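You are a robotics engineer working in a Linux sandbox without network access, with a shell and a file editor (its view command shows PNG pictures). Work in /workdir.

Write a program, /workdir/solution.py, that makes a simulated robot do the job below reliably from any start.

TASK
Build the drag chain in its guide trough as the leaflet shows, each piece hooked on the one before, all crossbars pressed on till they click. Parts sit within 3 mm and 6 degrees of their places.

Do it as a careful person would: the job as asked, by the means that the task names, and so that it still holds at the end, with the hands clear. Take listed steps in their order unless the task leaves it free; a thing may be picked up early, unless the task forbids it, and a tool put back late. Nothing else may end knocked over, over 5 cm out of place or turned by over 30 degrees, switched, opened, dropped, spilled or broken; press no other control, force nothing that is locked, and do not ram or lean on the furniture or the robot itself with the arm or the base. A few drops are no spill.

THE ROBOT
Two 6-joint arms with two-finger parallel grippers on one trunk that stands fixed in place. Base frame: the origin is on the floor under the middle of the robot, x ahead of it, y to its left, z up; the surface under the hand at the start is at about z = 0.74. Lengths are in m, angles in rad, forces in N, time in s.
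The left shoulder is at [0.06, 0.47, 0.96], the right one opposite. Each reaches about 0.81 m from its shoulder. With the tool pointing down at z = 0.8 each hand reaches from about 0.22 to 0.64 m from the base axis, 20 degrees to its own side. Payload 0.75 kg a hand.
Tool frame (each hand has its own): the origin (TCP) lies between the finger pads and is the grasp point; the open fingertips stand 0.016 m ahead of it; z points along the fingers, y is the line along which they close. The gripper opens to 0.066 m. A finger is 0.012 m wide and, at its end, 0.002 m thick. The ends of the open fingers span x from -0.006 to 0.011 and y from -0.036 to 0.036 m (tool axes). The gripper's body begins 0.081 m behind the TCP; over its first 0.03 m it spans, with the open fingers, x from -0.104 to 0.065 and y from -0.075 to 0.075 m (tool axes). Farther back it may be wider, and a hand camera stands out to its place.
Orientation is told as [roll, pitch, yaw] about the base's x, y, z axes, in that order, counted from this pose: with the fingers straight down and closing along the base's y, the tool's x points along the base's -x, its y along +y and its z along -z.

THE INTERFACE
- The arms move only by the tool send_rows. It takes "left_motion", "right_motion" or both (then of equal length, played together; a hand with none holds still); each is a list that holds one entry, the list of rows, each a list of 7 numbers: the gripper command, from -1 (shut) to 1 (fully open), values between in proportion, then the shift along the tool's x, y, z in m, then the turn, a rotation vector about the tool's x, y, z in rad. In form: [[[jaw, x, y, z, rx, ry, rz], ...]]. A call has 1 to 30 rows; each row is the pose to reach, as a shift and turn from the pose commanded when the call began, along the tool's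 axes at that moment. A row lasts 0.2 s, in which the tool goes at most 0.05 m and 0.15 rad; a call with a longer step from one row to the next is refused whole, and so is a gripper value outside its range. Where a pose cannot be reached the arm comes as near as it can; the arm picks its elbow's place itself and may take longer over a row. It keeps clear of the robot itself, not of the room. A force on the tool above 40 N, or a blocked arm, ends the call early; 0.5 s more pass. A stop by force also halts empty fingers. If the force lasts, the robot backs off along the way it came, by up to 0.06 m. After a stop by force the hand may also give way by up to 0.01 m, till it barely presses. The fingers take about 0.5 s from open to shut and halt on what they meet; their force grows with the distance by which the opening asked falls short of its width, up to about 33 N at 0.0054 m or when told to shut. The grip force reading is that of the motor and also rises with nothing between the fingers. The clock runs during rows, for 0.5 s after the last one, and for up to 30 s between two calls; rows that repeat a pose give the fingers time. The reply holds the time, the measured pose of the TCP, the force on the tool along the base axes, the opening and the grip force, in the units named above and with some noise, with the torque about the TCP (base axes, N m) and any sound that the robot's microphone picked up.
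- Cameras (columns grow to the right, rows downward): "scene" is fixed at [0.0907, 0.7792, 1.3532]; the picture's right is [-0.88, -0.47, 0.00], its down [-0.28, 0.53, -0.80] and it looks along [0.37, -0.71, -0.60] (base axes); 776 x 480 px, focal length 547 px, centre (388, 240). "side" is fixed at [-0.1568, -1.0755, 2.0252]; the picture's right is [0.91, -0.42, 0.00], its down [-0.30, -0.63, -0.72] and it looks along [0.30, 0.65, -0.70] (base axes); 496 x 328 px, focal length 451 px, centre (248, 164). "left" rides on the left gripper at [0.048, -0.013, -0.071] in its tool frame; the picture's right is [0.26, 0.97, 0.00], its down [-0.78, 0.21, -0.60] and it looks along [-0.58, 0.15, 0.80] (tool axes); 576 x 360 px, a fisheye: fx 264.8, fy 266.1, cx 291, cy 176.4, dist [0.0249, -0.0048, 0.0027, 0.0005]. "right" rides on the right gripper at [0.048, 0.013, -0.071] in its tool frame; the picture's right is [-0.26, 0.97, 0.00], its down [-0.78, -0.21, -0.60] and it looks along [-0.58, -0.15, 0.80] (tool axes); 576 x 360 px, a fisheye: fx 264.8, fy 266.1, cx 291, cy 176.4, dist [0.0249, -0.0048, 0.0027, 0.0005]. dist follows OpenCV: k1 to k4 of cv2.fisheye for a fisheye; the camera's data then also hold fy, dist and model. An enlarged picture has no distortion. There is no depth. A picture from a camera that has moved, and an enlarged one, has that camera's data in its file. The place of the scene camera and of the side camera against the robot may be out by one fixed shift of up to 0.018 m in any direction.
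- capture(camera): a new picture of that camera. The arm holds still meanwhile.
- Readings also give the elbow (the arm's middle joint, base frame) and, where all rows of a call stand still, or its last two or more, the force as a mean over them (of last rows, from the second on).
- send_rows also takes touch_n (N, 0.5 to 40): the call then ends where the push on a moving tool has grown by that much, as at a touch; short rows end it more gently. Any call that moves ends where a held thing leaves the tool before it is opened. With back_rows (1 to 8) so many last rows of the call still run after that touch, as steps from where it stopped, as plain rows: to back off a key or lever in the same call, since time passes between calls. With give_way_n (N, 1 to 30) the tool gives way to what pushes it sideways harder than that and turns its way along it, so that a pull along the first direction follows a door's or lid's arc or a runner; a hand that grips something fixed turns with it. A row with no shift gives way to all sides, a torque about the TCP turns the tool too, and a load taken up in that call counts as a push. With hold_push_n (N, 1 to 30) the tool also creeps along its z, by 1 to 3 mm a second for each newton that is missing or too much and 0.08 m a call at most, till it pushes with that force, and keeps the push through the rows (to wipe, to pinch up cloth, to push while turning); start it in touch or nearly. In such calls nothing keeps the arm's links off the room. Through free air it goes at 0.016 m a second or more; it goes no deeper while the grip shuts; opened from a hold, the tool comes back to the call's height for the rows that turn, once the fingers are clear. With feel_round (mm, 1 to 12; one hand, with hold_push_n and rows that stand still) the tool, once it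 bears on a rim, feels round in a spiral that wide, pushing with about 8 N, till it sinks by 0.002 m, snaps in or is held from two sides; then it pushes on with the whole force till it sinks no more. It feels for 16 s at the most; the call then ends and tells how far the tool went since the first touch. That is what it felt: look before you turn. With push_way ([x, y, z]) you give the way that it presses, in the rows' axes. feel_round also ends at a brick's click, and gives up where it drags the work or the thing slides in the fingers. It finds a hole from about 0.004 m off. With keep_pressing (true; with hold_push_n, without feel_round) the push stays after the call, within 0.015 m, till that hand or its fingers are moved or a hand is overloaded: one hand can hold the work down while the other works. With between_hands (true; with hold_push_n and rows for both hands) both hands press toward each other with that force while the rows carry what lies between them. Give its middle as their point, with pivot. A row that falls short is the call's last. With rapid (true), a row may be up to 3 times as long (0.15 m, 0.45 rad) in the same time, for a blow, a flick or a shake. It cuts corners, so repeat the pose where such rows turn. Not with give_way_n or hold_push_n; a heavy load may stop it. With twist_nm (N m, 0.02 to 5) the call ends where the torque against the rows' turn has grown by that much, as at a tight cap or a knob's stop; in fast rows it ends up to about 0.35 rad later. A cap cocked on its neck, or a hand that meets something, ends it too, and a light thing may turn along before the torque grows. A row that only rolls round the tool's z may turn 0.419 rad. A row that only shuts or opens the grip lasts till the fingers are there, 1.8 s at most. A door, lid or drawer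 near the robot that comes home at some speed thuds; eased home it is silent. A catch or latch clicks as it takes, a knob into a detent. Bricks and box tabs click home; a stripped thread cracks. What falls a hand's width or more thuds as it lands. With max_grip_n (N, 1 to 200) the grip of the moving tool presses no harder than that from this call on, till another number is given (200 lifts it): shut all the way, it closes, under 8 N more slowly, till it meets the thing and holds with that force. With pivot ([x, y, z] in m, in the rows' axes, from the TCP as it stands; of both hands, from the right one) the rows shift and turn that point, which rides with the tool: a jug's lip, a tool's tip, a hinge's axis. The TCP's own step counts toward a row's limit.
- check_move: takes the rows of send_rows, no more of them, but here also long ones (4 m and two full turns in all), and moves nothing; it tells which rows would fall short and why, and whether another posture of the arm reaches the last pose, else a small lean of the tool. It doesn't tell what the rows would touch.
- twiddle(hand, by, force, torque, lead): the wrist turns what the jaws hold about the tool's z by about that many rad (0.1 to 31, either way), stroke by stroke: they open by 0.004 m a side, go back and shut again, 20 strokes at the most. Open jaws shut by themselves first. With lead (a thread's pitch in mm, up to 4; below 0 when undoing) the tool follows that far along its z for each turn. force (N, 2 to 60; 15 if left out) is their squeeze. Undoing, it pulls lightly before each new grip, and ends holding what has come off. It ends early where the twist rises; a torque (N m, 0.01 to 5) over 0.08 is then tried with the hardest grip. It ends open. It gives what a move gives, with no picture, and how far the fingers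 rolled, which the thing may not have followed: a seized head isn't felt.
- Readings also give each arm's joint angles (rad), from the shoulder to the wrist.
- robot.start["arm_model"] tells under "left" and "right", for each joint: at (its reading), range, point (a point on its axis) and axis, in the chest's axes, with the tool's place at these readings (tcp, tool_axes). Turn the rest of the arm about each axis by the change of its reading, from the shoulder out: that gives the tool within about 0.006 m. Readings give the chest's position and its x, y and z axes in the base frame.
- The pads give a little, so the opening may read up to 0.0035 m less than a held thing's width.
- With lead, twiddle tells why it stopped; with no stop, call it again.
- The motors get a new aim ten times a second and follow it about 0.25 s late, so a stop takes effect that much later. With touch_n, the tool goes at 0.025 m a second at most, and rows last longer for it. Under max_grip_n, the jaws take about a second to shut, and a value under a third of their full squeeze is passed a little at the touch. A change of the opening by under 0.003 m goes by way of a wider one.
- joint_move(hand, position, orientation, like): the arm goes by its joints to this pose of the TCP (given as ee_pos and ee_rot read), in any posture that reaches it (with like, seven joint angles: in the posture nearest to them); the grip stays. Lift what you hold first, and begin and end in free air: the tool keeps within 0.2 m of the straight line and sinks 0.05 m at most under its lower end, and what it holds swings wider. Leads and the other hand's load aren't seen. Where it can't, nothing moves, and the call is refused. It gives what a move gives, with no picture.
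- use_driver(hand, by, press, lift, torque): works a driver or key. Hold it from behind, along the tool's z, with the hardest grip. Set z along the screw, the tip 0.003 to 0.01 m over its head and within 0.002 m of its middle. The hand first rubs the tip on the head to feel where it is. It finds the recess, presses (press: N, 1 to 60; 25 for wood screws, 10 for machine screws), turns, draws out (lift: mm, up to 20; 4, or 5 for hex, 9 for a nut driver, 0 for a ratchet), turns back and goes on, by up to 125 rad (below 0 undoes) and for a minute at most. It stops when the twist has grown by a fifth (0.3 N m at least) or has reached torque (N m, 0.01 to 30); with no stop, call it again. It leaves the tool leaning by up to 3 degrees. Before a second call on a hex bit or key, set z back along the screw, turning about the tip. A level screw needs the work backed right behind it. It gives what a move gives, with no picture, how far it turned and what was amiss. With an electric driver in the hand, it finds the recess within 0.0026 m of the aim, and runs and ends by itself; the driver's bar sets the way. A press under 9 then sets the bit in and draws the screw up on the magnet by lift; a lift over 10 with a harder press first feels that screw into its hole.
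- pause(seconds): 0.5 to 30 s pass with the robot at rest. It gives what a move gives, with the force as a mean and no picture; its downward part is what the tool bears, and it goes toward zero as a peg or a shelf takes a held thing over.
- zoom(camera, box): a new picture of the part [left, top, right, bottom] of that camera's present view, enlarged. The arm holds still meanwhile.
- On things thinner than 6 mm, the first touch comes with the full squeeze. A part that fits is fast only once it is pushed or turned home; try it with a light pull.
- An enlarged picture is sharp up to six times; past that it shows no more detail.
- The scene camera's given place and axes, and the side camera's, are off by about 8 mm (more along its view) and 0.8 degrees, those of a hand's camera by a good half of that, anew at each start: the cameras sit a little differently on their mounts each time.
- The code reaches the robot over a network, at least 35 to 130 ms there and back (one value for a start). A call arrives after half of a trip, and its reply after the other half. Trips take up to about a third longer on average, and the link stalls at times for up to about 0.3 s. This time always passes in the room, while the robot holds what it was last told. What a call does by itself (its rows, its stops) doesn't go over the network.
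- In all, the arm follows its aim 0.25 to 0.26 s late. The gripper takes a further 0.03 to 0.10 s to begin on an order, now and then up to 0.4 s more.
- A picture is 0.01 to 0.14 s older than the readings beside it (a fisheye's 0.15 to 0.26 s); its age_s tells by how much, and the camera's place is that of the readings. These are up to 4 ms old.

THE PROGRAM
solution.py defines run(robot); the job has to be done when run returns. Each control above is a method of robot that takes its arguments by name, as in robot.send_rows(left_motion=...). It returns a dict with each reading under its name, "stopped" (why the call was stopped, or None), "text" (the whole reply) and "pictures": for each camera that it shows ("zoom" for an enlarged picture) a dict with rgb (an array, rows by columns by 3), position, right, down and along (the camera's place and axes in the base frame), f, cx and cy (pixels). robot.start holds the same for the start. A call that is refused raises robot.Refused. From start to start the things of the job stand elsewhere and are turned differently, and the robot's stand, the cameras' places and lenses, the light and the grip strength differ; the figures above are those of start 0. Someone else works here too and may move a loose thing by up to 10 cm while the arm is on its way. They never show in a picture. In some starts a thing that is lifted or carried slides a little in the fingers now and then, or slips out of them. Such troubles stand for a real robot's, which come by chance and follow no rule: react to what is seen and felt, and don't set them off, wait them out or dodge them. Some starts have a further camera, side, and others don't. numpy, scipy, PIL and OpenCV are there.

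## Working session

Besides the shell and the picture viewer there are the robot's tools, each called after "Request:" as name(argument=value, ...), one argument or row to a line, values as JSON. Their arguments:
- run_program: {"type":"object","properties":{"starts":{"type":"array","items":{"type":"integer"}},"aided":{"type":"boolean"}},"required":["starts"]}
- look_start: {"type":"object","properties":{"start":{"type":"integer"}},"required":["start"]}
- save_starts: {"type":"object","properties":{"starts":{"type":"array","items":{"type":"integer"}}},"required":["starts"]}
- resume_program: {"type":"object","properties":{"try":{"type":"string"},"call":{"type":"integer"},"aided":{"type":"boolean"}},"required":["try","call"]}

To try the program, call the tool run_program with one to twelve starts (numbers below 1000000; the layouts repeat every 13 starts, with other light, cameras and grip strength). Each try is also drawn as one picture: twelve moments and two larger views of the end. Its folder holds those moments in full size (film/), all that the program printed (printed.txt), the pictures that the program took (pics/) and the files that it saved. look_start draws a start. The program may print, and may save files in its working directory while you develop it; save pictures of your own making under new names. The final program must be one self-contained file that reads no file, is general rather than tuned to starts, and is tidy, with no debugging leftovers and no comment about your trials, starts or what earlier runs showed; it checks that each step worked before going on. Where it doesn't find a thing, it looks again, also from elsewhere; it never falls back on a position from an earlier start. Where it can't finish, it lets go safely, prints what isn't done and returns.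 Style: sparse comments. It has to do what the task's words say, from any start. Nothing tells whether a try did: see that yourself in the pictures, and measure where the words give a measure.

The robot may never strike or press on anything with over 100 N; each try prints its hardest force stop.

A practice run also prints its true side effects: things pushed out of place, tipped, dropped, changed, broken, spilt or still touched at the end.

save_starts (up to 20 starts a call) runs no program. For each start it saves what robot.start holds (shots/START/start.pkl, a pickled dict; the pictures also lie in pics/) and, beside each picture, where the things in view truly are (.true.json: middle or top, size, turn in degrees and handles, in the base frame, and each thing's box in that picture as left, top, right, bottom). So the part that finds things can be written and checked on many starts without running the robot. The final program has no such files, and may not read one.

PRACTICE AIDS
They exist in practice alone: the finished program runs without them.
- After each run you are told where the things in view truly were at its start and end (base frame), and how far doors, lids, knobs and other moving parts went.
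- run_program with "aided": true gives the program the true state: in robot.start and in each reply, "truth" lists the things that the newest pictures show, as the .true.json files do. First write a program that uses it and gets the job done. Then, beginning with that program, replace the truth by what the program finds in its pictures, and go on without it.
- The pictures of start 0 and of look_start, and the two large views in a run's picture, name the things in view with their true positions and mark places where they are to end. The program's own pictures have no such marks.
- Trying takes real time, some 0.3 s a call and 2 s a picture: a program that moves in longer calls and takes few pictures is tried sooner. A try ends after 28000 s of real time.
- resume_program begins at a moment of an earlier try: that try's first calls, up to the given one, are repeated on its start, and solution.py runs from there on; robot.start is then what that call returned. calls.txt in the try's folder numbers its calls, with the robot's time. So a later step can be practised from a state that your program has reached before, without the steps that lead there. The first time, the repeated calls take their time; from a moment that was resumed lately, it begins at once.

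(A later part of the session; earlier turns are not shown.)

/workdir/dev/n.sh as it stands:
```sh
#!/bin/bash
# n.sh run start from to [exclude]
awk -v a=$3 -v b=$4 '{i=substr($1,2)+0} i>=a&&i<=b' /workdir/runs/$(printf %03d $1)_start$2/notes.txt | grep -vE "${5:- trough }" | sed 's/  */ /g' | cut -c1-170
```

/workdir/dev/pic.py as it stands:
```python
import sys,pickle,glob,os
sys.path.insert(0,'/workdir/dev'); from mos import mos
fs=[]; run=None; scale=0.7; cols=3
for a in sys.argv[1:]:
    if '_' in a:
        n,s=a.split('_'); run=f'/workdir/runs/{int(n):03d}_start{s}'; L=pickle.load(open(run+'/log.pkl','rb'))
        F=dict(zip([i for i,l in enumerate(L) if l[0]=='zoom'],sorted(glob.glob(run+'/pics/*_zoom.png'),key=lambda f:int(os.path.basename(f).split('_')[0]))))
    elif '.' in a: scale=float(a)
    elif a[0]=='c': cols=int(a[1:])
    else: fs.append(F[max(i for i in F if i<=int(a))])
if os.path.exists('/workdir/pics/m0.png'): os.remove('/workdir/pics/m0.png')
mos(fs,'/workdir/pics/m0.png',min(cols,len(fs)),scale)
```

View /workdir/pics/m0.png

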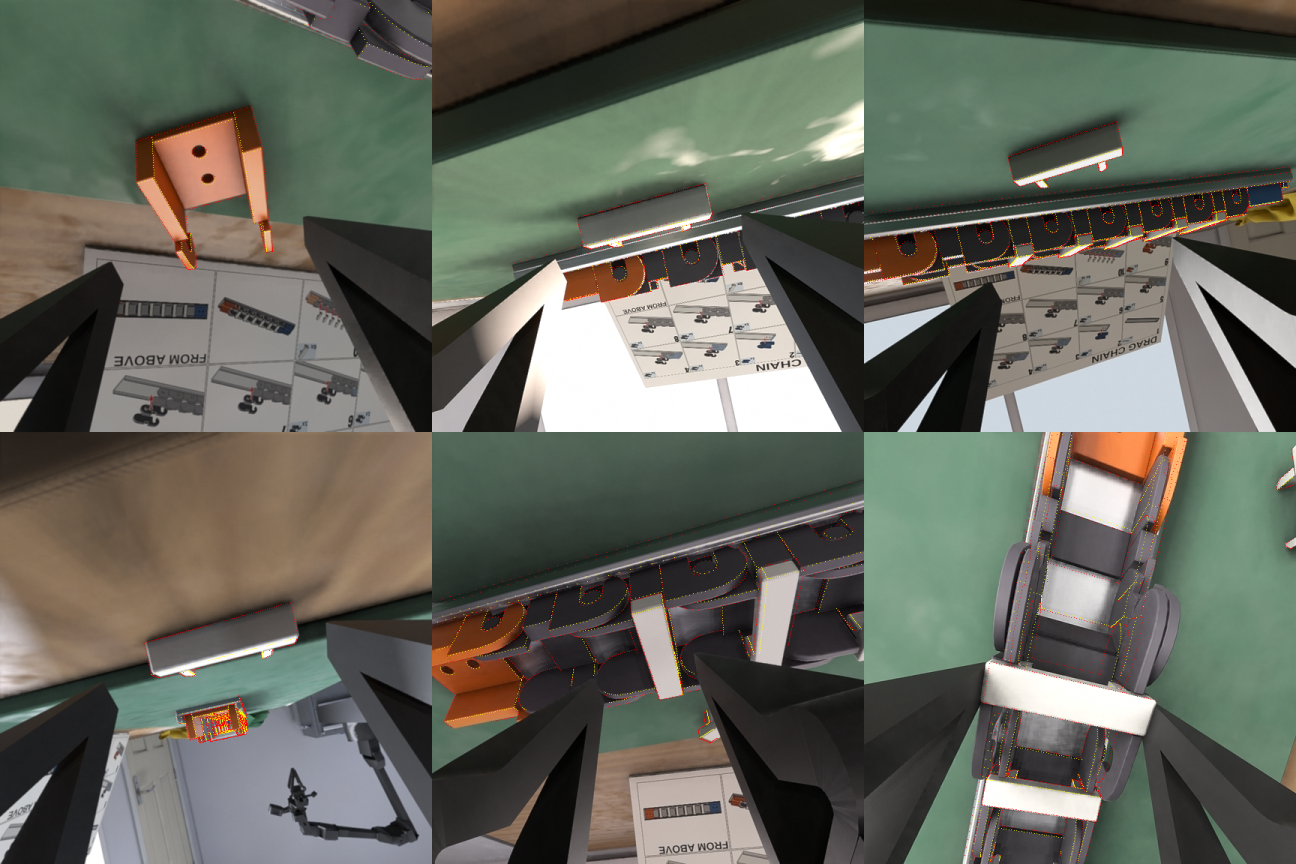

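```bash
cd /workdir; dev/n.sh 14 100 405 446 "trough|load"; dev/n.sh 14 100 458 478;  python3 dev/pic.py 14_100 421 434 438 444 446 470 0.6
```

```text
[405] sink 0 [-0.6 -0.4 11.5] [-2.9 -2.3 0.3] 2 0
[406] sink 0 [-0.1 -0.0 8.4] [-2.4 -0.8 0.9] 2 0
[407] sink 0 [0.1 0.1 4.7] [-1.9 -1.0 2.0] 2 0
[408] sink 0 [0.8 1.1 4.3] [-4.4 -2.5 4.9] 2 0
[409] sink 0 [1.5 2.5 4.3] [-3.1 -2.6 7.9] 2 0
[410] sink 0 [1.3 3.2 2.4] [-2.1 -0.9 8.0] 2 0
[411] sink 0 [1.3 3.8 0.4] [-0.6 1.5 8.8] 3 0
[415] FITTED bar 3 True [-0.2 0.3 0.3 0.9 -0.1 0.9] [149.6 -0.4 15.3] 3 0
[415] MOVE bar 4 left 4.0 [304.5 291.3 751.3] [-1.0 0.0 15.0] w56 f[0.0 0.0 0.0] p20 y0 r0
[418] hover True [0.0 -0.2 0.0 -0.1 -0.0 -0.0] [2.0 0.8 -3.0 0.6 0.1 -0.6]
[420] hover True [0.1 -0.2 0.0 -0.2 -0.2 0.0] [1.9 -0.7 0.1 0.1 -0.6 -0.2]
[424] at 0.7 [0.5 0.1 -0.0 0.1 -0.7 -0.2]
[425] gap 0.0549 [0.1 0.1 2.5]
[427] slid? 0.54 0.75 [-1.9 0.1 -0.4 -0.0 -7.6 0.0]
[431] line [2.8 2.7 -14.6 0.1 -0.2 -0.1]
[432] sink 0 [0.2 -1.2 28.1] [-0.8 -0.8 1.1] 3 0
[433] sink 0 [-0.5 -1.1 22.9] [-0.3 -1.6 1.5] 3 0
[434] sink 0 [-1.2 -1.2 16.8] [-2.2 -2.3 0.4] 3 0
[435] sink 0 [-0.2 -0.3 12.3] [-2.5 -3.1 0.6] 3 0
[436] sink 0 [0.2 0.3 9.8] [-0.1 -0.2 1.3] 3 0
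[437] sink 0 [0.5 0.3 6.4] [-1.8 -2.5 2.1] 3 0
[438] sink 0 [1.4 1.2 6.1] [-2.0 -2.5 4.0] 3 0
[439] sink 13 [3.0 1.7 4.8] [-2.1 -1.2 11.0] 3 0
[440] sink 13 [2.2 1.2 4.8] [0.4 1.2 8.8] 3 0
[441] sink 13 [0.9 1.2 4.9] [2.3 2.5 7.6] 3 0
[442] sink 13 [0.5 1.0 5.0] [4.0 4.4 6.4] 3 0
[443] sink 13 [0.9 1.3 4.9] [3.9 4.0 7.8] 3 0
[458] sink 0 [0.1 -0.7 5.6] [-2.4 -3.3 1.2] 4 2
[459] sink 0 [1.8 0.0 5.2] [-3.2 -3.2 3.2] 4 2
[460] sink 0 [3.2 0.7 5.1] [-2.8 -3.1 5.0] 4 2
[461] sink 13 [5.3 0.9 5.0] [0.6 0.6 10.4] 4 2
[462] sink 13 [2.0 0.1 1.5] [3.3 2.0 7.3] 4 2
[463] sink 0 [2.1 0.1 1.2] [1.8 1.4 8.0] 4 2
[464] sink 0 [2.5 0.4 0.9] [0.0 -1.3 10.9] 4 2
[465] sink 0 [2.7 0.5 0.5] [-1.3 -2.2 13.7] 4 2
[466] sink 0 [2.8 0.5 0.5] [-1.7 -2.2 15.8] 4 2
[467] sink 0 [2.9 0.7 0.5] [-0.6 -1.2 16.9] 4 2
[468] sink 0 [3.1 0.7 0.4] [-1.4 -1.4 19.6] 4 2
[469] sink 0 [3.3 0.9 0.3] [-1.6 -1.6 22.2] 4 2
[470] sink 0 [3.3 1.1 0.2] [0.2 -1.9 23.0] 4 2
[471] sink 0 [3.5 1.1 0.1] [0.2 -2.1 25.7] 4 2
[475] FITTED bar 4 True [0.1 -0.5 2.7 -0.3 -2.2 -0.4] [200.2 -0.4 17.7] 4 2
[475] MOVE bar 5 right 1.2 [369.2 -127.1 761.0] [ 0 0 13] w13 f[-0.0 -0.0 -90.0] p20 y0 r0
[478] hover True [0.0 0.0 0.0 -0.0 0.0 -0.0] [5.4 3.9 5.6 0.9 -0.2 -0.1]
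```

View /workdir/pics/m0.png

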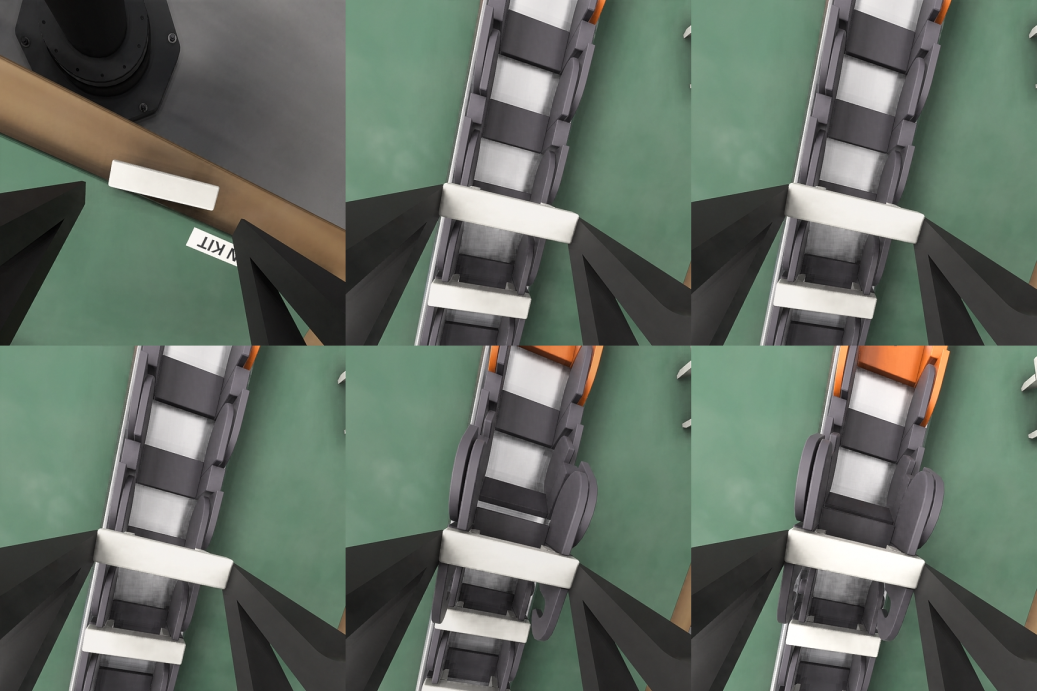

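```bash
cd /workdir; wc -l src/*.py dev/*.py; cat src/k_job.py
```

```text
    83 src/a_geom.py
    99 src/b_shape.py
   113 src/c_models.py
   222 src/d_view.py
    52 src/e_kin.py
    55 src/f_estimate.py
   181 src/g_arm.py
   104 src/h_calibrate.py
   230 src/i_bench.py
   209 src/j_plan.py
   305 src/k_job.py
    25 dev/base0.py
     6 dev/build.py
    58 dev/common.py
     8 dev/ed.py
    48 dev/field.py
    55 dev/fingerfit.py
    11 dev/fric.py
    35 dev/hook.py
    16 dev/joint.py
    66 dev/measure.py
    11 dev/mos.py
    12 dev/pic.py
    52 dev/pm.py
    18 dev/t_bar.py
    12 dev/t_cal.py
    12 dev/t_dbg.py
    22 dev/t_det.py
    13 dev/t_kin.py
    34 dev/t_kit.py
    11 dev/t_ortho.py
    28 dev/t_plan.py
    17 dev/t_tr.py
    14 dev/x_noise.py
    22 dev/x_survey.py
  2259 total
# ---------------------------------------------------------------- the job

SURVEY = [(0.45, 0.12, 0.42), (0.35, 0.08, 0.28), (0.57, 0.08, 0.28), (0.57, 0.26, 0.28),
          (0.35, 0.26, 0.28), (0.35, 0.44, 0.28), (0.57, 0.44, 0.28)]
FIRST_TOUCH = {"anchor": 14 * MM, "link": 33 * MM, "end": 33 * MM, "bar": 19 * MM}


class Stuck(Exception):
    pass


class Job:
    def __init__(self, robot):
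        self.estimate = Estimate()
        self.arms = [Arm(robot, name, self.estimate) for name in HANDS]
        self.bench = None
        self.chain = []

    def park(self, arm):
        rest = pose((0.34, 0.45 * arm.side, 0.98), TOOL_DOWN)
        if norm(offset(rest, arm.tool)[:3]) > 0.05:
            arm.travel(rest)

    def make_way(self, arm):
        for other in self.arms:
            if other is not arm:
                self.park(other)

    def look_at(self, arm, point, distance):
        self.make_way(arm)
        axis = np.cross(UP, unit((arm.linkage.shoulder - point) * (1, 1, 0)))
        leans, spins = np.array(list(product(range(0, 60, 10), range(0, 360, 15)))).T * DEG
        aim = shift(z=distance) @ turn(x=np.pi - 12 * DEG) @ inv(arm.camera)
        poses = np.array([pose(point, rot(axis * lean)) @ turn(z=spin) @ aim for lean, spin in zip(leans, spins)])
        q = arm.joints(poses)
        cost = 6 * leans + norm(q - arm.q) / 2 + np.abs(q[:, 3]) + 100 * np.maximum(0.45 - arm.freedom(poses), 0)
        arm.travel(poses[cost.argmin()])
        return arm.picture()

    def survey(self):
        views = []
        for arm in self.arms[::-1]:
            arm.picture()
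            own = [self.look_at(arm, np.array([x, y * arm.side, BOARD_Z]), distance) for x, y, distance in SURVEY]
            if not calibrate_camera(arm, own):
                raise Stuck(f"the {arm.name} camera does not show its fingers")
            views += own
        match, kit_pose = rough_kit_pose(views)
        if match < 0.3:
            raise Stuck("the board with the trough was not found")
        bench = self.bench = Bench(self.estimate, kit_pose)
        for reaches, noise in (((70, 50, 30, 16, 8), 4), ((16, 8, 4), 1.5)):
            for view in views:
                view.arm.wander(view.q)
                bench.align(view, reaches, noise * deviations(MM, DEG / 4))
        for view in views:
            view.arm.wander(view.q)
            bench.track(view, bench.board)
        bench.trough.put(bench.board.T, deviations((1.5 * MM, 1.5 * MM, 0), (0, 0, 0.3 * DEG)))
        bench.map_leaflet(views)
        for arm in self.arms:
            arm.room_ahead = bench.before_leaflet
        for view in sorted(views, key=lambda view: view.pose[2, 3] > BOARD_Z + 0.3):
            bench.observe(view)

    def search(self, kind):
        """Looks for lost parts: where they last were, then all over the table."""
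        places = [part.middle for part in self.bench.those("lost", kind=kind) if self.bench.on_table(part.middle)]
        places += [np.array([x + 0.02, side * (y + 0.03), 0]) for side in SIDES for x, y, _ in SURVEY]
        for x, y, _ in places:
            dbg('SEARCH', kind, x, y) #D
            arm = max(self.arms, key=lambda arm: arm.side * y)
            self.bench.observe(self.look_at(arm, np.array([x, y, BOARD_Z]), 0.24))
            if not self.bench.those("lost", kind=kind):
                return
            self.bench.tumbled = True

    def pick(self, move):
        arm, part, grasp = move.arm, move.part, move.grasp
        self.make_way(arm)
        planned = part.T
        arm.set_jaw(OPEN_GAP)
        for back, go in ((65 * MM, arm.travel), (30 * MM, arm.line)):
            go(part.T @ grasp.T @ shift(z=-back))
            seen = self.bench.observe(arm.picture())
            moved = offset(part.T, planned)
            dbg('hover', part in seen, six(moved), six(offset(part.T @ grasp.T @ shift(z=-back), arm.tool))) #D
            if part.state == "lost":
                self.search(part.kind)
                return False
            if norm(moved[:3]) > 10 * MM or norm(moved[3:]) > 8 * DEG:
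                return False
            arm.set_jaw(grasp.opening)
        arm.steer(part.T @ grasp.T @ shift(z=-24 * MM), FINGERTIP, (4, 2, 7))
        miss = arm.steer(part.T @ grasp.T, FINGERTIP, (2, 2, 1.5))
        dbg('at', round(miss / MM, 1), six(offset(part.T @ grasp.T, arm.tool))) #D
        grip = inv(arm.tool) @ part.T
        if miss < 7 * MM:
            arm.squeeze(0)
        dbg('gap', arm.gap, arm.force) #D
        if not -6 * MM < arm.gap - grasp.width < (3 if grasp.square else 8) * MM:
            part.failed_grasps.append(grasp)
            self.let_go(arm, part, part.T, grasp)
            return False
        arm.held, arm.grip, part.state = part, centred(grip, grasp), "held"
        arm.line(shift(z=45 * MM) @ arm.tool)
        return self.look_loaded(arm, grasp)

    def look_loaded(self, arm, grasp=None):
        """Takes a picture with a part in the hand; False if the part is not seen there."""
        view = arm.picture()
        found = fit_load(view, grasp)
        self.bench.observe(view)
        return found

    def let_go(self, arm, part, T, grasp, state="loose"):
        arm.held = None
        part.put(T, deviations(1.5 * MM, 2 * DEG), state)
        arm.squeeze(grasp.opening)
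        arm.push(np.outer([4, 10, 20, 35, 50, 55, 55], -arm.tool[:3, 2]) * MM)
        return part in self.bench.observe(arm.picture())

    def put_down(self, move, T):
        arm, part = move.arm, move.part
        arm.travel(shift(z=45 * MM) @ T @ inv(arm.grip))
        self.look_loaded(arm)
        arm.line(shift(z=14 * MM) @ T @ inv(arm.grip))
        arm.steer(T @ inv(arm.grip), apply(arm.grip, part.shape.middle), (5, 5, 1.2))
        seen = self.let_go(arm, part, arm.tool @ arm.grip, move.grasp)
        dbg('PARKED', seen, six(offset(part.T, T))) #D
        if part.state == "lost":
            self.search(part.kind)

    def seat(self, kind, index):
        trough = self.bench.trough.T @ ANCHOR_SEAT
        if kind == "anchor":
            return trough
        if kind == "bar":
            link = inv(trough) @ self.chain[index].T
            x, y, _ = apply(link, (0, 0, 27 * MM))
            return trough @ shift(x, y) @ turn(z=heading(link)) @ BAR_SEAT
        x, y, _ = apply(inv(trough) @ self.chain[index - 1].T, (PITCH / 2, 0, 17 * MM))
        return trough @ shift(x + PITCH / 2, y)

    def fit(self, move, index):
        """Lowers the held part into its seat and lets go. False if it is still in the hand."""
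        arm, part, kind = move.arm, move.part, move.part.kind
        flip = max(symmetries(kind), key=lambda flip: arm.freedom(self.seat(kind, index) @ flip @ inv(arm.grip)))

        def hover(height):
            return shift(z=FIRST_TOUCH[kind] + height) @ self.seat(kind, index) @ flip @ inv(arm.grip)

        arm.travel(hover(32 * MM))
        for _ in range(3):
            if not self.look_loaded(arm) or not move.grasp.as_held(arm.grip).true:
                return False
            arm.line(hover(14 * MM))
            if norm(offset(hover(0), arm.tool)[3:]) > 1.2 * DEG:
                arm.line(hover(11 * MM))
            self.look_loaded(arm)
            dbg('line', six(offset(hover(0), arm.tool))) #D
            seat = self.seat(kind, index) @ flip
            stretch = apply(inv(self.bench.trough.T @ ANCHOR_SEAT), seat[:3, 3])[0] - index * PITCH
            down = self.sink(arm, seat, 0 if kind == "bar" else np.clip(-stretch, -1.5 * MM, 1.5 * MM))
            self.bench.jostle()
            if down:
                seen = self.let_go(arm, part, seat, move.grasp, "fitted")
                miss = both(inv(self.bench.trough.T)) @ offset(part.T, self.seat(kind, index) @ flip)
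                dbg('FITTED', kind, index, seen, six(miss), apply(inv(self.bench.trough.T @ ANCHOR_SEAT), part.T[:3, 3]) / MM, arm.snaps, arm.pops) #D
                return True
            arm.push(np.outer([5, 10, 20, 30, 30], UP) * MM)
            arm.line(hover(32 * MM))
        return False

    def sink(self, arm, seat, slack):
        """Sinks the held part step by step and stirs it where it is held up. True once it is down."""
        kind, snaps = arm.held.kind, arm.snaps
        goal, axes = seat @ inv(arm.grip), self.bench.trough.T[:3, :3].T
        point = apply(arm.grip, (0 if kind == "bar" else -PITCH / 2, 0, 0))
        free, stirs = [arm.force[2]], 0
        for _ in range(32):
            miss = axes @ arm.miss(goal, point)
            height, load = -miss[2], arm.force[2] - np.median(free)
            low = height < 4.5 * MM
            if arm.snaps > snaps or low and load > (22 if kind == "bar" else 3.5) or height < -3 * MM:
                arm.push([UP * max(load - 2, 0) / 2 * MM] * 2)
                return True
            if height > FIRST_TOUCH[kind] + 2 * MM:
                free.append(arm.force[2])
            miss[0] += slack * (height < 12 * MM)
            sideways = 0.6 * miss[:2] * (np.abs(miss[:2]) > 0.4 * MM)
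            step, rows = np.r_[sideways, -4 * MM] @ axes, []
            if load > 3 and not low:
                stirs += 1
                if stirs > 5 or load > 20:
                    return False
                step = np.r_[sideways, -2 * MM * (load < 6)] @ axes
                angles = np.linspace(0, 3 * np.pi, 13)
                radii = (2 + 0.6 * stirs) * MM * np.minimum(2 * np.sin(angles / 3), 1)
                rows = list(step + np.c_[radii * np.cos(angles), radii * np.sin(angles)] @ axes[:2])
            arm.push([step / 2, *rows, step, step])
            dbg('  sink', len(rows), -axes @ arm.miss(goal, point) / MM, axes @ arm.force, arm.snaps, arm.pops) #D
        return False

    def carry_out(self, move, index=None):
        """Makes one move; True if it ends with the part in its seat."""
        arm, part = move.arm, move.part
        dbg('MOVE', part.kind, index, arm.name, round(move.cost, 1), part.middle / MM, move.grasp.name) #D
        try:
            if not self.pick(move) and arm.held is None:
                return False
            _, stop = move.plan.onward(arm, move.grasp.as_held(arm.grip))
            if stop is None and self.fit(move, index):
                return True
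            if stop is None:
                part.failed_grasps.append(move.grasp)
                _, stop = Plan(self.bench, self.arms, [part]).onward(arm, move.grasp.as_held(arm.grip))
            dbg('put down', round(_, 1), stop[:3, 3] / MM) #D
            self.put_down(move, stop)
        except Dropped:
            dbg('DROPPED', arm.tool[:3, 3] / MM) #D
            part.T, part.state, arm.held = arm.tool @ arm.grip, "lost", None
            self.bench.tumbled = True
            arm.set_jaw(OPEN_GAP)
            self.search(part.kind)
        return False

    def install(self, kind, index):
        for _ in range(8):
            if not self.bench.those("loose", kind=kind):
                self.search(kind)
            parts = self.bench.those("loose", kind=kind)
            move = parts and Plan(self.bench, self.arms, parts, self.seat(kind, index)).first_move()
            if not move:
                raise Stuck(f"no {kind} within reach")
            if self.carry_out(move, index):
                return move.part
        raise Stuck(f"the {kind} would not go in")

    def gather(self):
        """Fetches the parts that the finished chain would shield from the hands."""
        for part in self.bench.parts[1:] * 2:
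            if part.state == "loose":
                plan = Plan(self.bench, self.arms, [part])
                now, later = (min((move.cost for move in plan.picks(built)), default=NEVER) for built in (False, True))
                move = later > now + 3 and plan.first_move()
                if move:
                    self.carry_out(move)

    def build(self):
        self.survey()
        self.gather()
        for index, kind in enumerate(["anchor"] + ["link"] * LINK_COUNT + ["end"]):
            if index > LIMIT: break #D
            self.chain.append(self.install(kind, index))
        for index in range(1, LINK_COUNT + 1):
            if index > LIMIT: break #D
            self.install("bar", index)


def centred(grip, grasp):
    """The part's pose in the tool frame once the fingers have centred it."""
    return shift(y=-apply(grip, grasp.point)[1]) @ grip


def fit_load(view, grasp=None):
    """Refits the held part in the tool frame. A fresh grasp may have squared it up, and it may slide."""
    arm, shape, kind, back = view.arm, view.arm.held.shape, view.arm.held.kind, inv(view.arm.camera)

    def turned(vector):
        return pose(FINGERTIP) @ turn(*vector) @ pose(-FINGERTIP) @ arm.grip

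    def best(grips, swing, reaches):
        prior = belief(np.array([2.5, 0.6, 2.5]) * MM, np.array(swing) * DEG, back)
        fits = [refine(view, shape, back @ grip, prior, reaches) for grip in grips]
        return max(((view.merit(kind, fit), fit.T) for fit in fits), key=first)

    grips = [arm.grip]
    if grasp:
        axis = arm.grip[:3, :3] @ grasp.axis
        skew = np.cross(axis * np.sign(axis[1]), (0, 1, 0))
        grips = [turned(share * skew) for share in np.linspace(1, 0, 1 + int(norm(skew) / (3 * DEG)))]
    merit, T = best(grips, (0.6, 0.6, 0.8) if kind == "bar" else (1, 2, 1), (12, 6, 3))
    if merit < 0.55:
        down = -arm.tool[2, :3]
        slid = [pose(down * drop * MM) @ pose(FINGERTIP) @ turn(y=swing * DEG) @ pose(-FINGERTIP) @ grip
                for grip in grips[::2] for drop in (0, 4, 8, 12) for swing in (0, -10, 10, -22, 22)]
        other, U = best(slid, (4, 8, 4), (20, 10, 5, 3))
        dbg('   slid?', round(merit, 2), round(other, 2), six(offset(arm.camera @ U, arm.grip))) #D
        if other > merit + 0.1:
            merit, T = other, U
    dbg('load', round(merit, 2), six(offset(arm.camera @ T, arm.grip)), arm.gap) #D
    if merit > 0.35:
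        arm.grip = arm.camera @ T
    view.block(view.blockers + [(shape, back @ arm.grip, 0.5 * MM)])
    return merit > 0.35


def run(robot):
    job = Job(robot)
    robot.job = job #D
    try:
        job.build()
    except Stuck as reason:
        print("Not done:", reason)
```

```bash
cd /workdir; cat src/j_plan.py
```

```text
# ---------------------------------------------------------------- grasps

class Grasp:
    """A pose T of the tool in a part's frame. Only a true grasp is good for fitting the part."""

    def __init__(self, point, width, frame, pitch, yaw, roll, cost, true):
        self.point, self.width, self.axis = np.array(point) * MM, width * MM, frame[:3, 1]
        self.T = (pose(self.point) @ frame @ turn(z=yaw * DEG) @ turn(x=roll * DEG) @ turn(y=pitch * DEG)
                  @ pose(rotation=TOOL_DOWN) @ pose(-FINGERTIP))
        self.opening = min(OPEN_GAP, self.width + 22 * MM)
        self.cost = cost + np.hypot(yaw, roll) / 4
        self.square = true and yaw == roll == 0
        self.true = self.square and abs(pitch) <= 35
        self.name = f"{np.round(point)} w{width} f{np.round(rotvec(frame)/DEG)} p{pitch} y{yaw} r{roll}" #D

    @cached_property
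    def fingers(self):
        finger = FINGER + (0, self.opening / 2, 0)
        return np.vstack([finger, finger * (1, -1, 1)])

    def as_held(self, grip):
        """This grasp as it really turned out."""
        held = copy(self)
        held.T = inv(grip)
        slid = apply(held.T, FINGERTIP) - self.point
        held.true = self.true and norm(offset(held.T, self.T)[3:]) < 12 * DEG and norm(slid) < 12 * MM and slid[2] > -6 * MM
        return held


def grasps_at(point, width, frame=UPRIGHT, pitches=range(-180, 180, 10), skews=(0,), cost=0.0, true=True):
    return [Grasp(point, width, frame @ turn(z=spin), pitch, yaw, roll, cost, true)
            for spin, pitch, yaw, roll in product((0, np.pi), pitches, skews, skews)]


@cache
def grasps_for(kind):
    slight, wide, leaning = (0, -7, 7, -14, 14), (0, -15, 15, -30, 30), range(-60, 61, 10)
    if kind == "bar":
        crosswise = turn(z=np.pi / 2)
        grasps = grasps_at((0, 0, 13), 13, crosswise, skews=wide)
        for pitch in range(-180, 180, 5):
            point = np.array([0, 0, 16.5]) - 2 * rot((0, pitch * DEG, 0))[:, 2]
            grasps += [Grasp(point, 56, turn(z=spin), way * pitch, yaw, 0, 1.0, True)
                       for (spin, way), yaw in product(((0, 1), (np.pi, -1)), slight[:3])]
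        for side in SIDES:
            grasps += grasps_at((2 * -side, 0, 16.5), 9, turn(y=side * np.pi / 2) @ crosswise, leaning, wide, 2, False)
        return grasps
    places = {"link": (-5, 0), "anchor": (-19, -36, 0), "end": (4, 18, 34)}[kind]
    grasps = grasps_at((places[0], 0, 10), 56, pitches=range(120, 241, 10))
    for x in places:
        grasps += grasps_at((x, 0, 17), 56, UPRIGHT, range(-180, 180, 10), slight, abs(x - places[0]) / 20)
    flank, height = {"link": (-13, 34), "anchor": (-19, 27), "end": (18, 27)}[kind]
    for side in SIDES:
        grasps += grasps_at((flank, side * 20, height / 2), height, turn(x=-side * np.pi / 2), leaning, wide, 3, False)
        for x in places[1:]:
            grasps += grasps_at((x, side * 24, 18), 8, UPRIGHT, leaning, wide, 4, False)
    return grasps


# ---------------------------------------------------------------- planning

NEVER = 1000.0
REGRASP_COST = 3.0
CELL = 2 * MM
SEAT_RELIEF = {"anchor": 5 * MM, "link": 20 * MM, "end": 20 * MM, "bar": 12 * MM}
# A part let go at a slant falls back on its underside, which also rights one that has tumbled.
SLANTS = [(15, 0, 3), (0, 20, 3), (42, 0, 12), (0, 66, 12)]
LANE = lattice((-228, 228), (-35, 35), (42,))


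def carry(poses, points):
    return points @ np.swapaxes(poses[..., :3, :3], -1, -2) + poses[..., None, :3, 3]


class Terrain:
    """The heights of what stands on the table but for one part, if asked with the chain already built."""

    def __init__(self, bench, but=None, built=False):
        self.bench = bench
        self.to_map = shift(0.7, 0.4) @ inv(bench.board.T)
        heights = np.full((450, 700), TABLE_Z, np.float32)
        heights[:, :110] += 0.05
        heights[:, 640:] += 0.15
        things = [thing for thing in [bench.trough, *bench.those("loose", "fitted")] if thing is not but]
        hulls = [apply(thing.T, hull) for thing in things for hull in thing.shape.hulls]
        hulls += [apply(bench.board.T, BOARD.corners)] + [apply(bench.trough.T, LANE)] * built
        for hull in sorted(hulls, key=lambda hull: hull[:, 2].max()):
            outline = cv2.convexHull(np.int32(apply(self.to_map, hull)[:, :2] / CELL))
            cv2.fillConvexPoly(heights, outline, hull[:, 2].max())
        self.fine, self.coarse = (cv2.dilate(heights, cv2.getStructuringElement(cv2.MORPH_ELLIPSE, (n, n)))
                                  for n in (3, 11))

    def room(self, points, heights):
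        cells = np.int32(apply(self.to_map, points)[..., :2] / CELL).clip(0, np.array(heights.shape[::-1]) - 1)
        return (points[..., 2] - heights[cells[..., 1], cells[..., 0]]).min(-1)

    def costs(self, arm, grasps, poses):
        """How awkward it is to hold a part at each pose by each grasp."""
        tools = np.array(poses)[:, None] @ np.array([grasp.T for grasp in grasps])
        costs = np.full(tools.shape[:2], NEVER)
        p, g = np.nonzero(tools[..., 2, 2] < -0.35)
        freedom = np.minimum(arm.freedom(tools[p, g]), arm.freedom(shift(z=0.06) @ tools[p, g]) + 0.05)
        p, g, freedom = (values[freedom > 0.25] for values in (p, g, freedom))
        if len(p):
            tools = tools[p, g]
            palm, fingers = carry(tools, PALM), carry(tools, np.array([grasps[i].fingers for i in g]))
            room = np.minimum(2 * self.room(fingers, self.fine), self.room(palm, self.coarse) - 5 * MM)
            leaflet = self.bench.before_leaflet(palm).min(-1)
            costs[p, g] = ((np.arccos(-tools[:, 2, 2].clip(-1, 1)) / (30 * DEG)) ** 2
                           + 6 * np.maximum(0.65 - freedom, 0) + NEVER * (room < 0)
                           + np.maximum(1 - room / (8 * MM), 0) + np.maximum(10 - leaflet / MM, 0) / 2)
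        return costs

    def parking(self, kind, limit=300):
        """Free poses on the board, most of them where both arms can reach."""
        shape, poses = SHAPES[kind], []
        spots = apply(self.bench.board.T, lattice(range(-360, 361, 15), range(-140, 116, 12), (0,)))
        for stance, yaw in product(STANCES[kind][:1 + (kind == "bar")], np.arange(0, 360, 30) * DEG):
            T = grounded(shape, turn(z=yaw) @ stance)
            shadow = np.unique(np.round(apply(T, shape.points) * (1, 1, 0) / (5 * MM)), axis=0) * 5 * MM
            shadows = spots[:, None] + shadow
            free = (self.room(shadows, self.coarse) > -2 * MM) & (self.bench.beyond_board(shadows).max(-1) < -4 * MM)
            poses += [pose(spot) @ T for spot in spots[free]]
        poses = np.array(poses)
        rank = (np.abs(poses[:, 1, 3]) + 0.03) ** 2 * np.random.default_rng(0).random(len(poses))
        return poses[np.argsort(rank)[:limit]]


def grounded(shape, stance):
    """A pose with this turn, the middle over the origin and the lowest point level with it."""
    T = stance @ pose(-shape.middle)
    return shift(z=-apply(T, shape.corners)[:, 2].min()) @ T


class Move:
    def __init__(self, cost, part, arm, grasp, plan):
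        self.cost, self.part, self.arm, self.grasp, self.plan = cost, part, arm, grasp, plan


class Plan:
    """Ways to get a part to its seat, by setting it down and taking it anew if need be. No seat: just aside."""

    def __init__(self, bench, arms, parts, seat=None):
        self.bench, self.arms, self.parts, self.seat = bench, arms, parts, seat
        self.kind = parts[0].kind
        self.but = parts[0] if len(parts) == 1 else None
        self.terrain = Terrain(bench, self.but, built=seat is None)

    def finish(self, arm, grasps):
        if self.seat is None:
            return np.full(len(grasps), NEVER)
        seats = [shift(z=SEAT_RELIEF[self.kind]) @ self.seat @ flip for flip in symmetries(self.kind)]
        return 1.5 * self.terrain.costs(arm, grasps, seats).min(0) + [0 if grasp.true else NEVER for grasp in grasps]

    @cached_property
    def stopovers(self):
        """Poses in which to let the part go, and the cost from each of them on."""
        poses = Terrain(self.bench, self.but, built=True).parking(self.kind)
        grasps = [grasp for grasp in grasps_for(self.kind) if grasp.square]
        holds = np.stack([self.terrain.costs(arm, grasps, poses) for arm in self.arms], 1)
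        picks = holds + [grasp.cost for grasp in grasps]
        if self.seat is None:
            onward = finish = np.array([0 if grasp.true else NEVER for grasp in grasps])
        else:
            onward = finish = np.array([self.finish(arm, grasps) for arm in self.arms])
        for _ in range(3):
            rest = REGRASP_COST + (picks + onward).min((1, 2))
            onward = np.minimum(finish, (holds + rest[:, None, None]).min(0))
        shape = SHAPES[self.kind]
        upright = poses[:, 2, 2] > 0.5
        spots = poses[upright] @ inv(grounded(shape, UPRIGHT))
        stops = [(poses, rest)]
        for (x, y, cost), side in product(SLANTS[:1] if self.kind == "bar" else SLANTS, SIDES):
            stops.append((spots @ grounded(shape, turn(side * x * DEG, side * y * DEG)), rest[upright] + cost))
        return [np.concatenate(column) for column in zip(*stops)]

    def onward(self, arm, grasp, bound=NEVER):
        """The cost from this hold on, and where to let go; None stands for the seat."""
        direct = self.finish(arm, [grasp])[0] if grasp.true else NEVER
        if min(direct, bound) <= REGRASP_COST:
            return direct, None
        poses, rest = self.stopovers
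        total = self.terrain.costs(arm, [grasp], poses)[:, 0] + rest
        return (direct, None) if direct < min(total.min(), NEVER) else (total.min(), poses[total.argmin()])

    def picks(self, built=False):
        grasps, options = grasps_for(self.kind), []
        for part in self.parts:
            terrain = Terrain(self.bench, part, built)
            for arm in self.arms:
                costs = terrain.costs(arm, grasps, [part.T])[0]
                options += [Move(costs[g] + grasps[g].cost + part.bad_luck(grasps[g]), part, arm, grasps[g], self)
                            for g in np.flatnonzero(costs < NEVER)]
        return sorted(options, key=lambda move: move.cost)

    def first_move(self):
        best, least = None, NEVER
        for move in sorted(self.picks(), key=lambda move: not move.grasp.true):
            if move.cost + REGRASP_COST * (not move.grasp.true) < least:
                move.cost += self.onward(move.arm, move.grasp, least - move.cost)[0]
                if move.cost < least:
                    best, least = move, move.cost
        return best


def symmetries(kind):
    return [UPRIGHT, turn(z=np.pi)] if kind == "bar" else [UPRIGHT]
```

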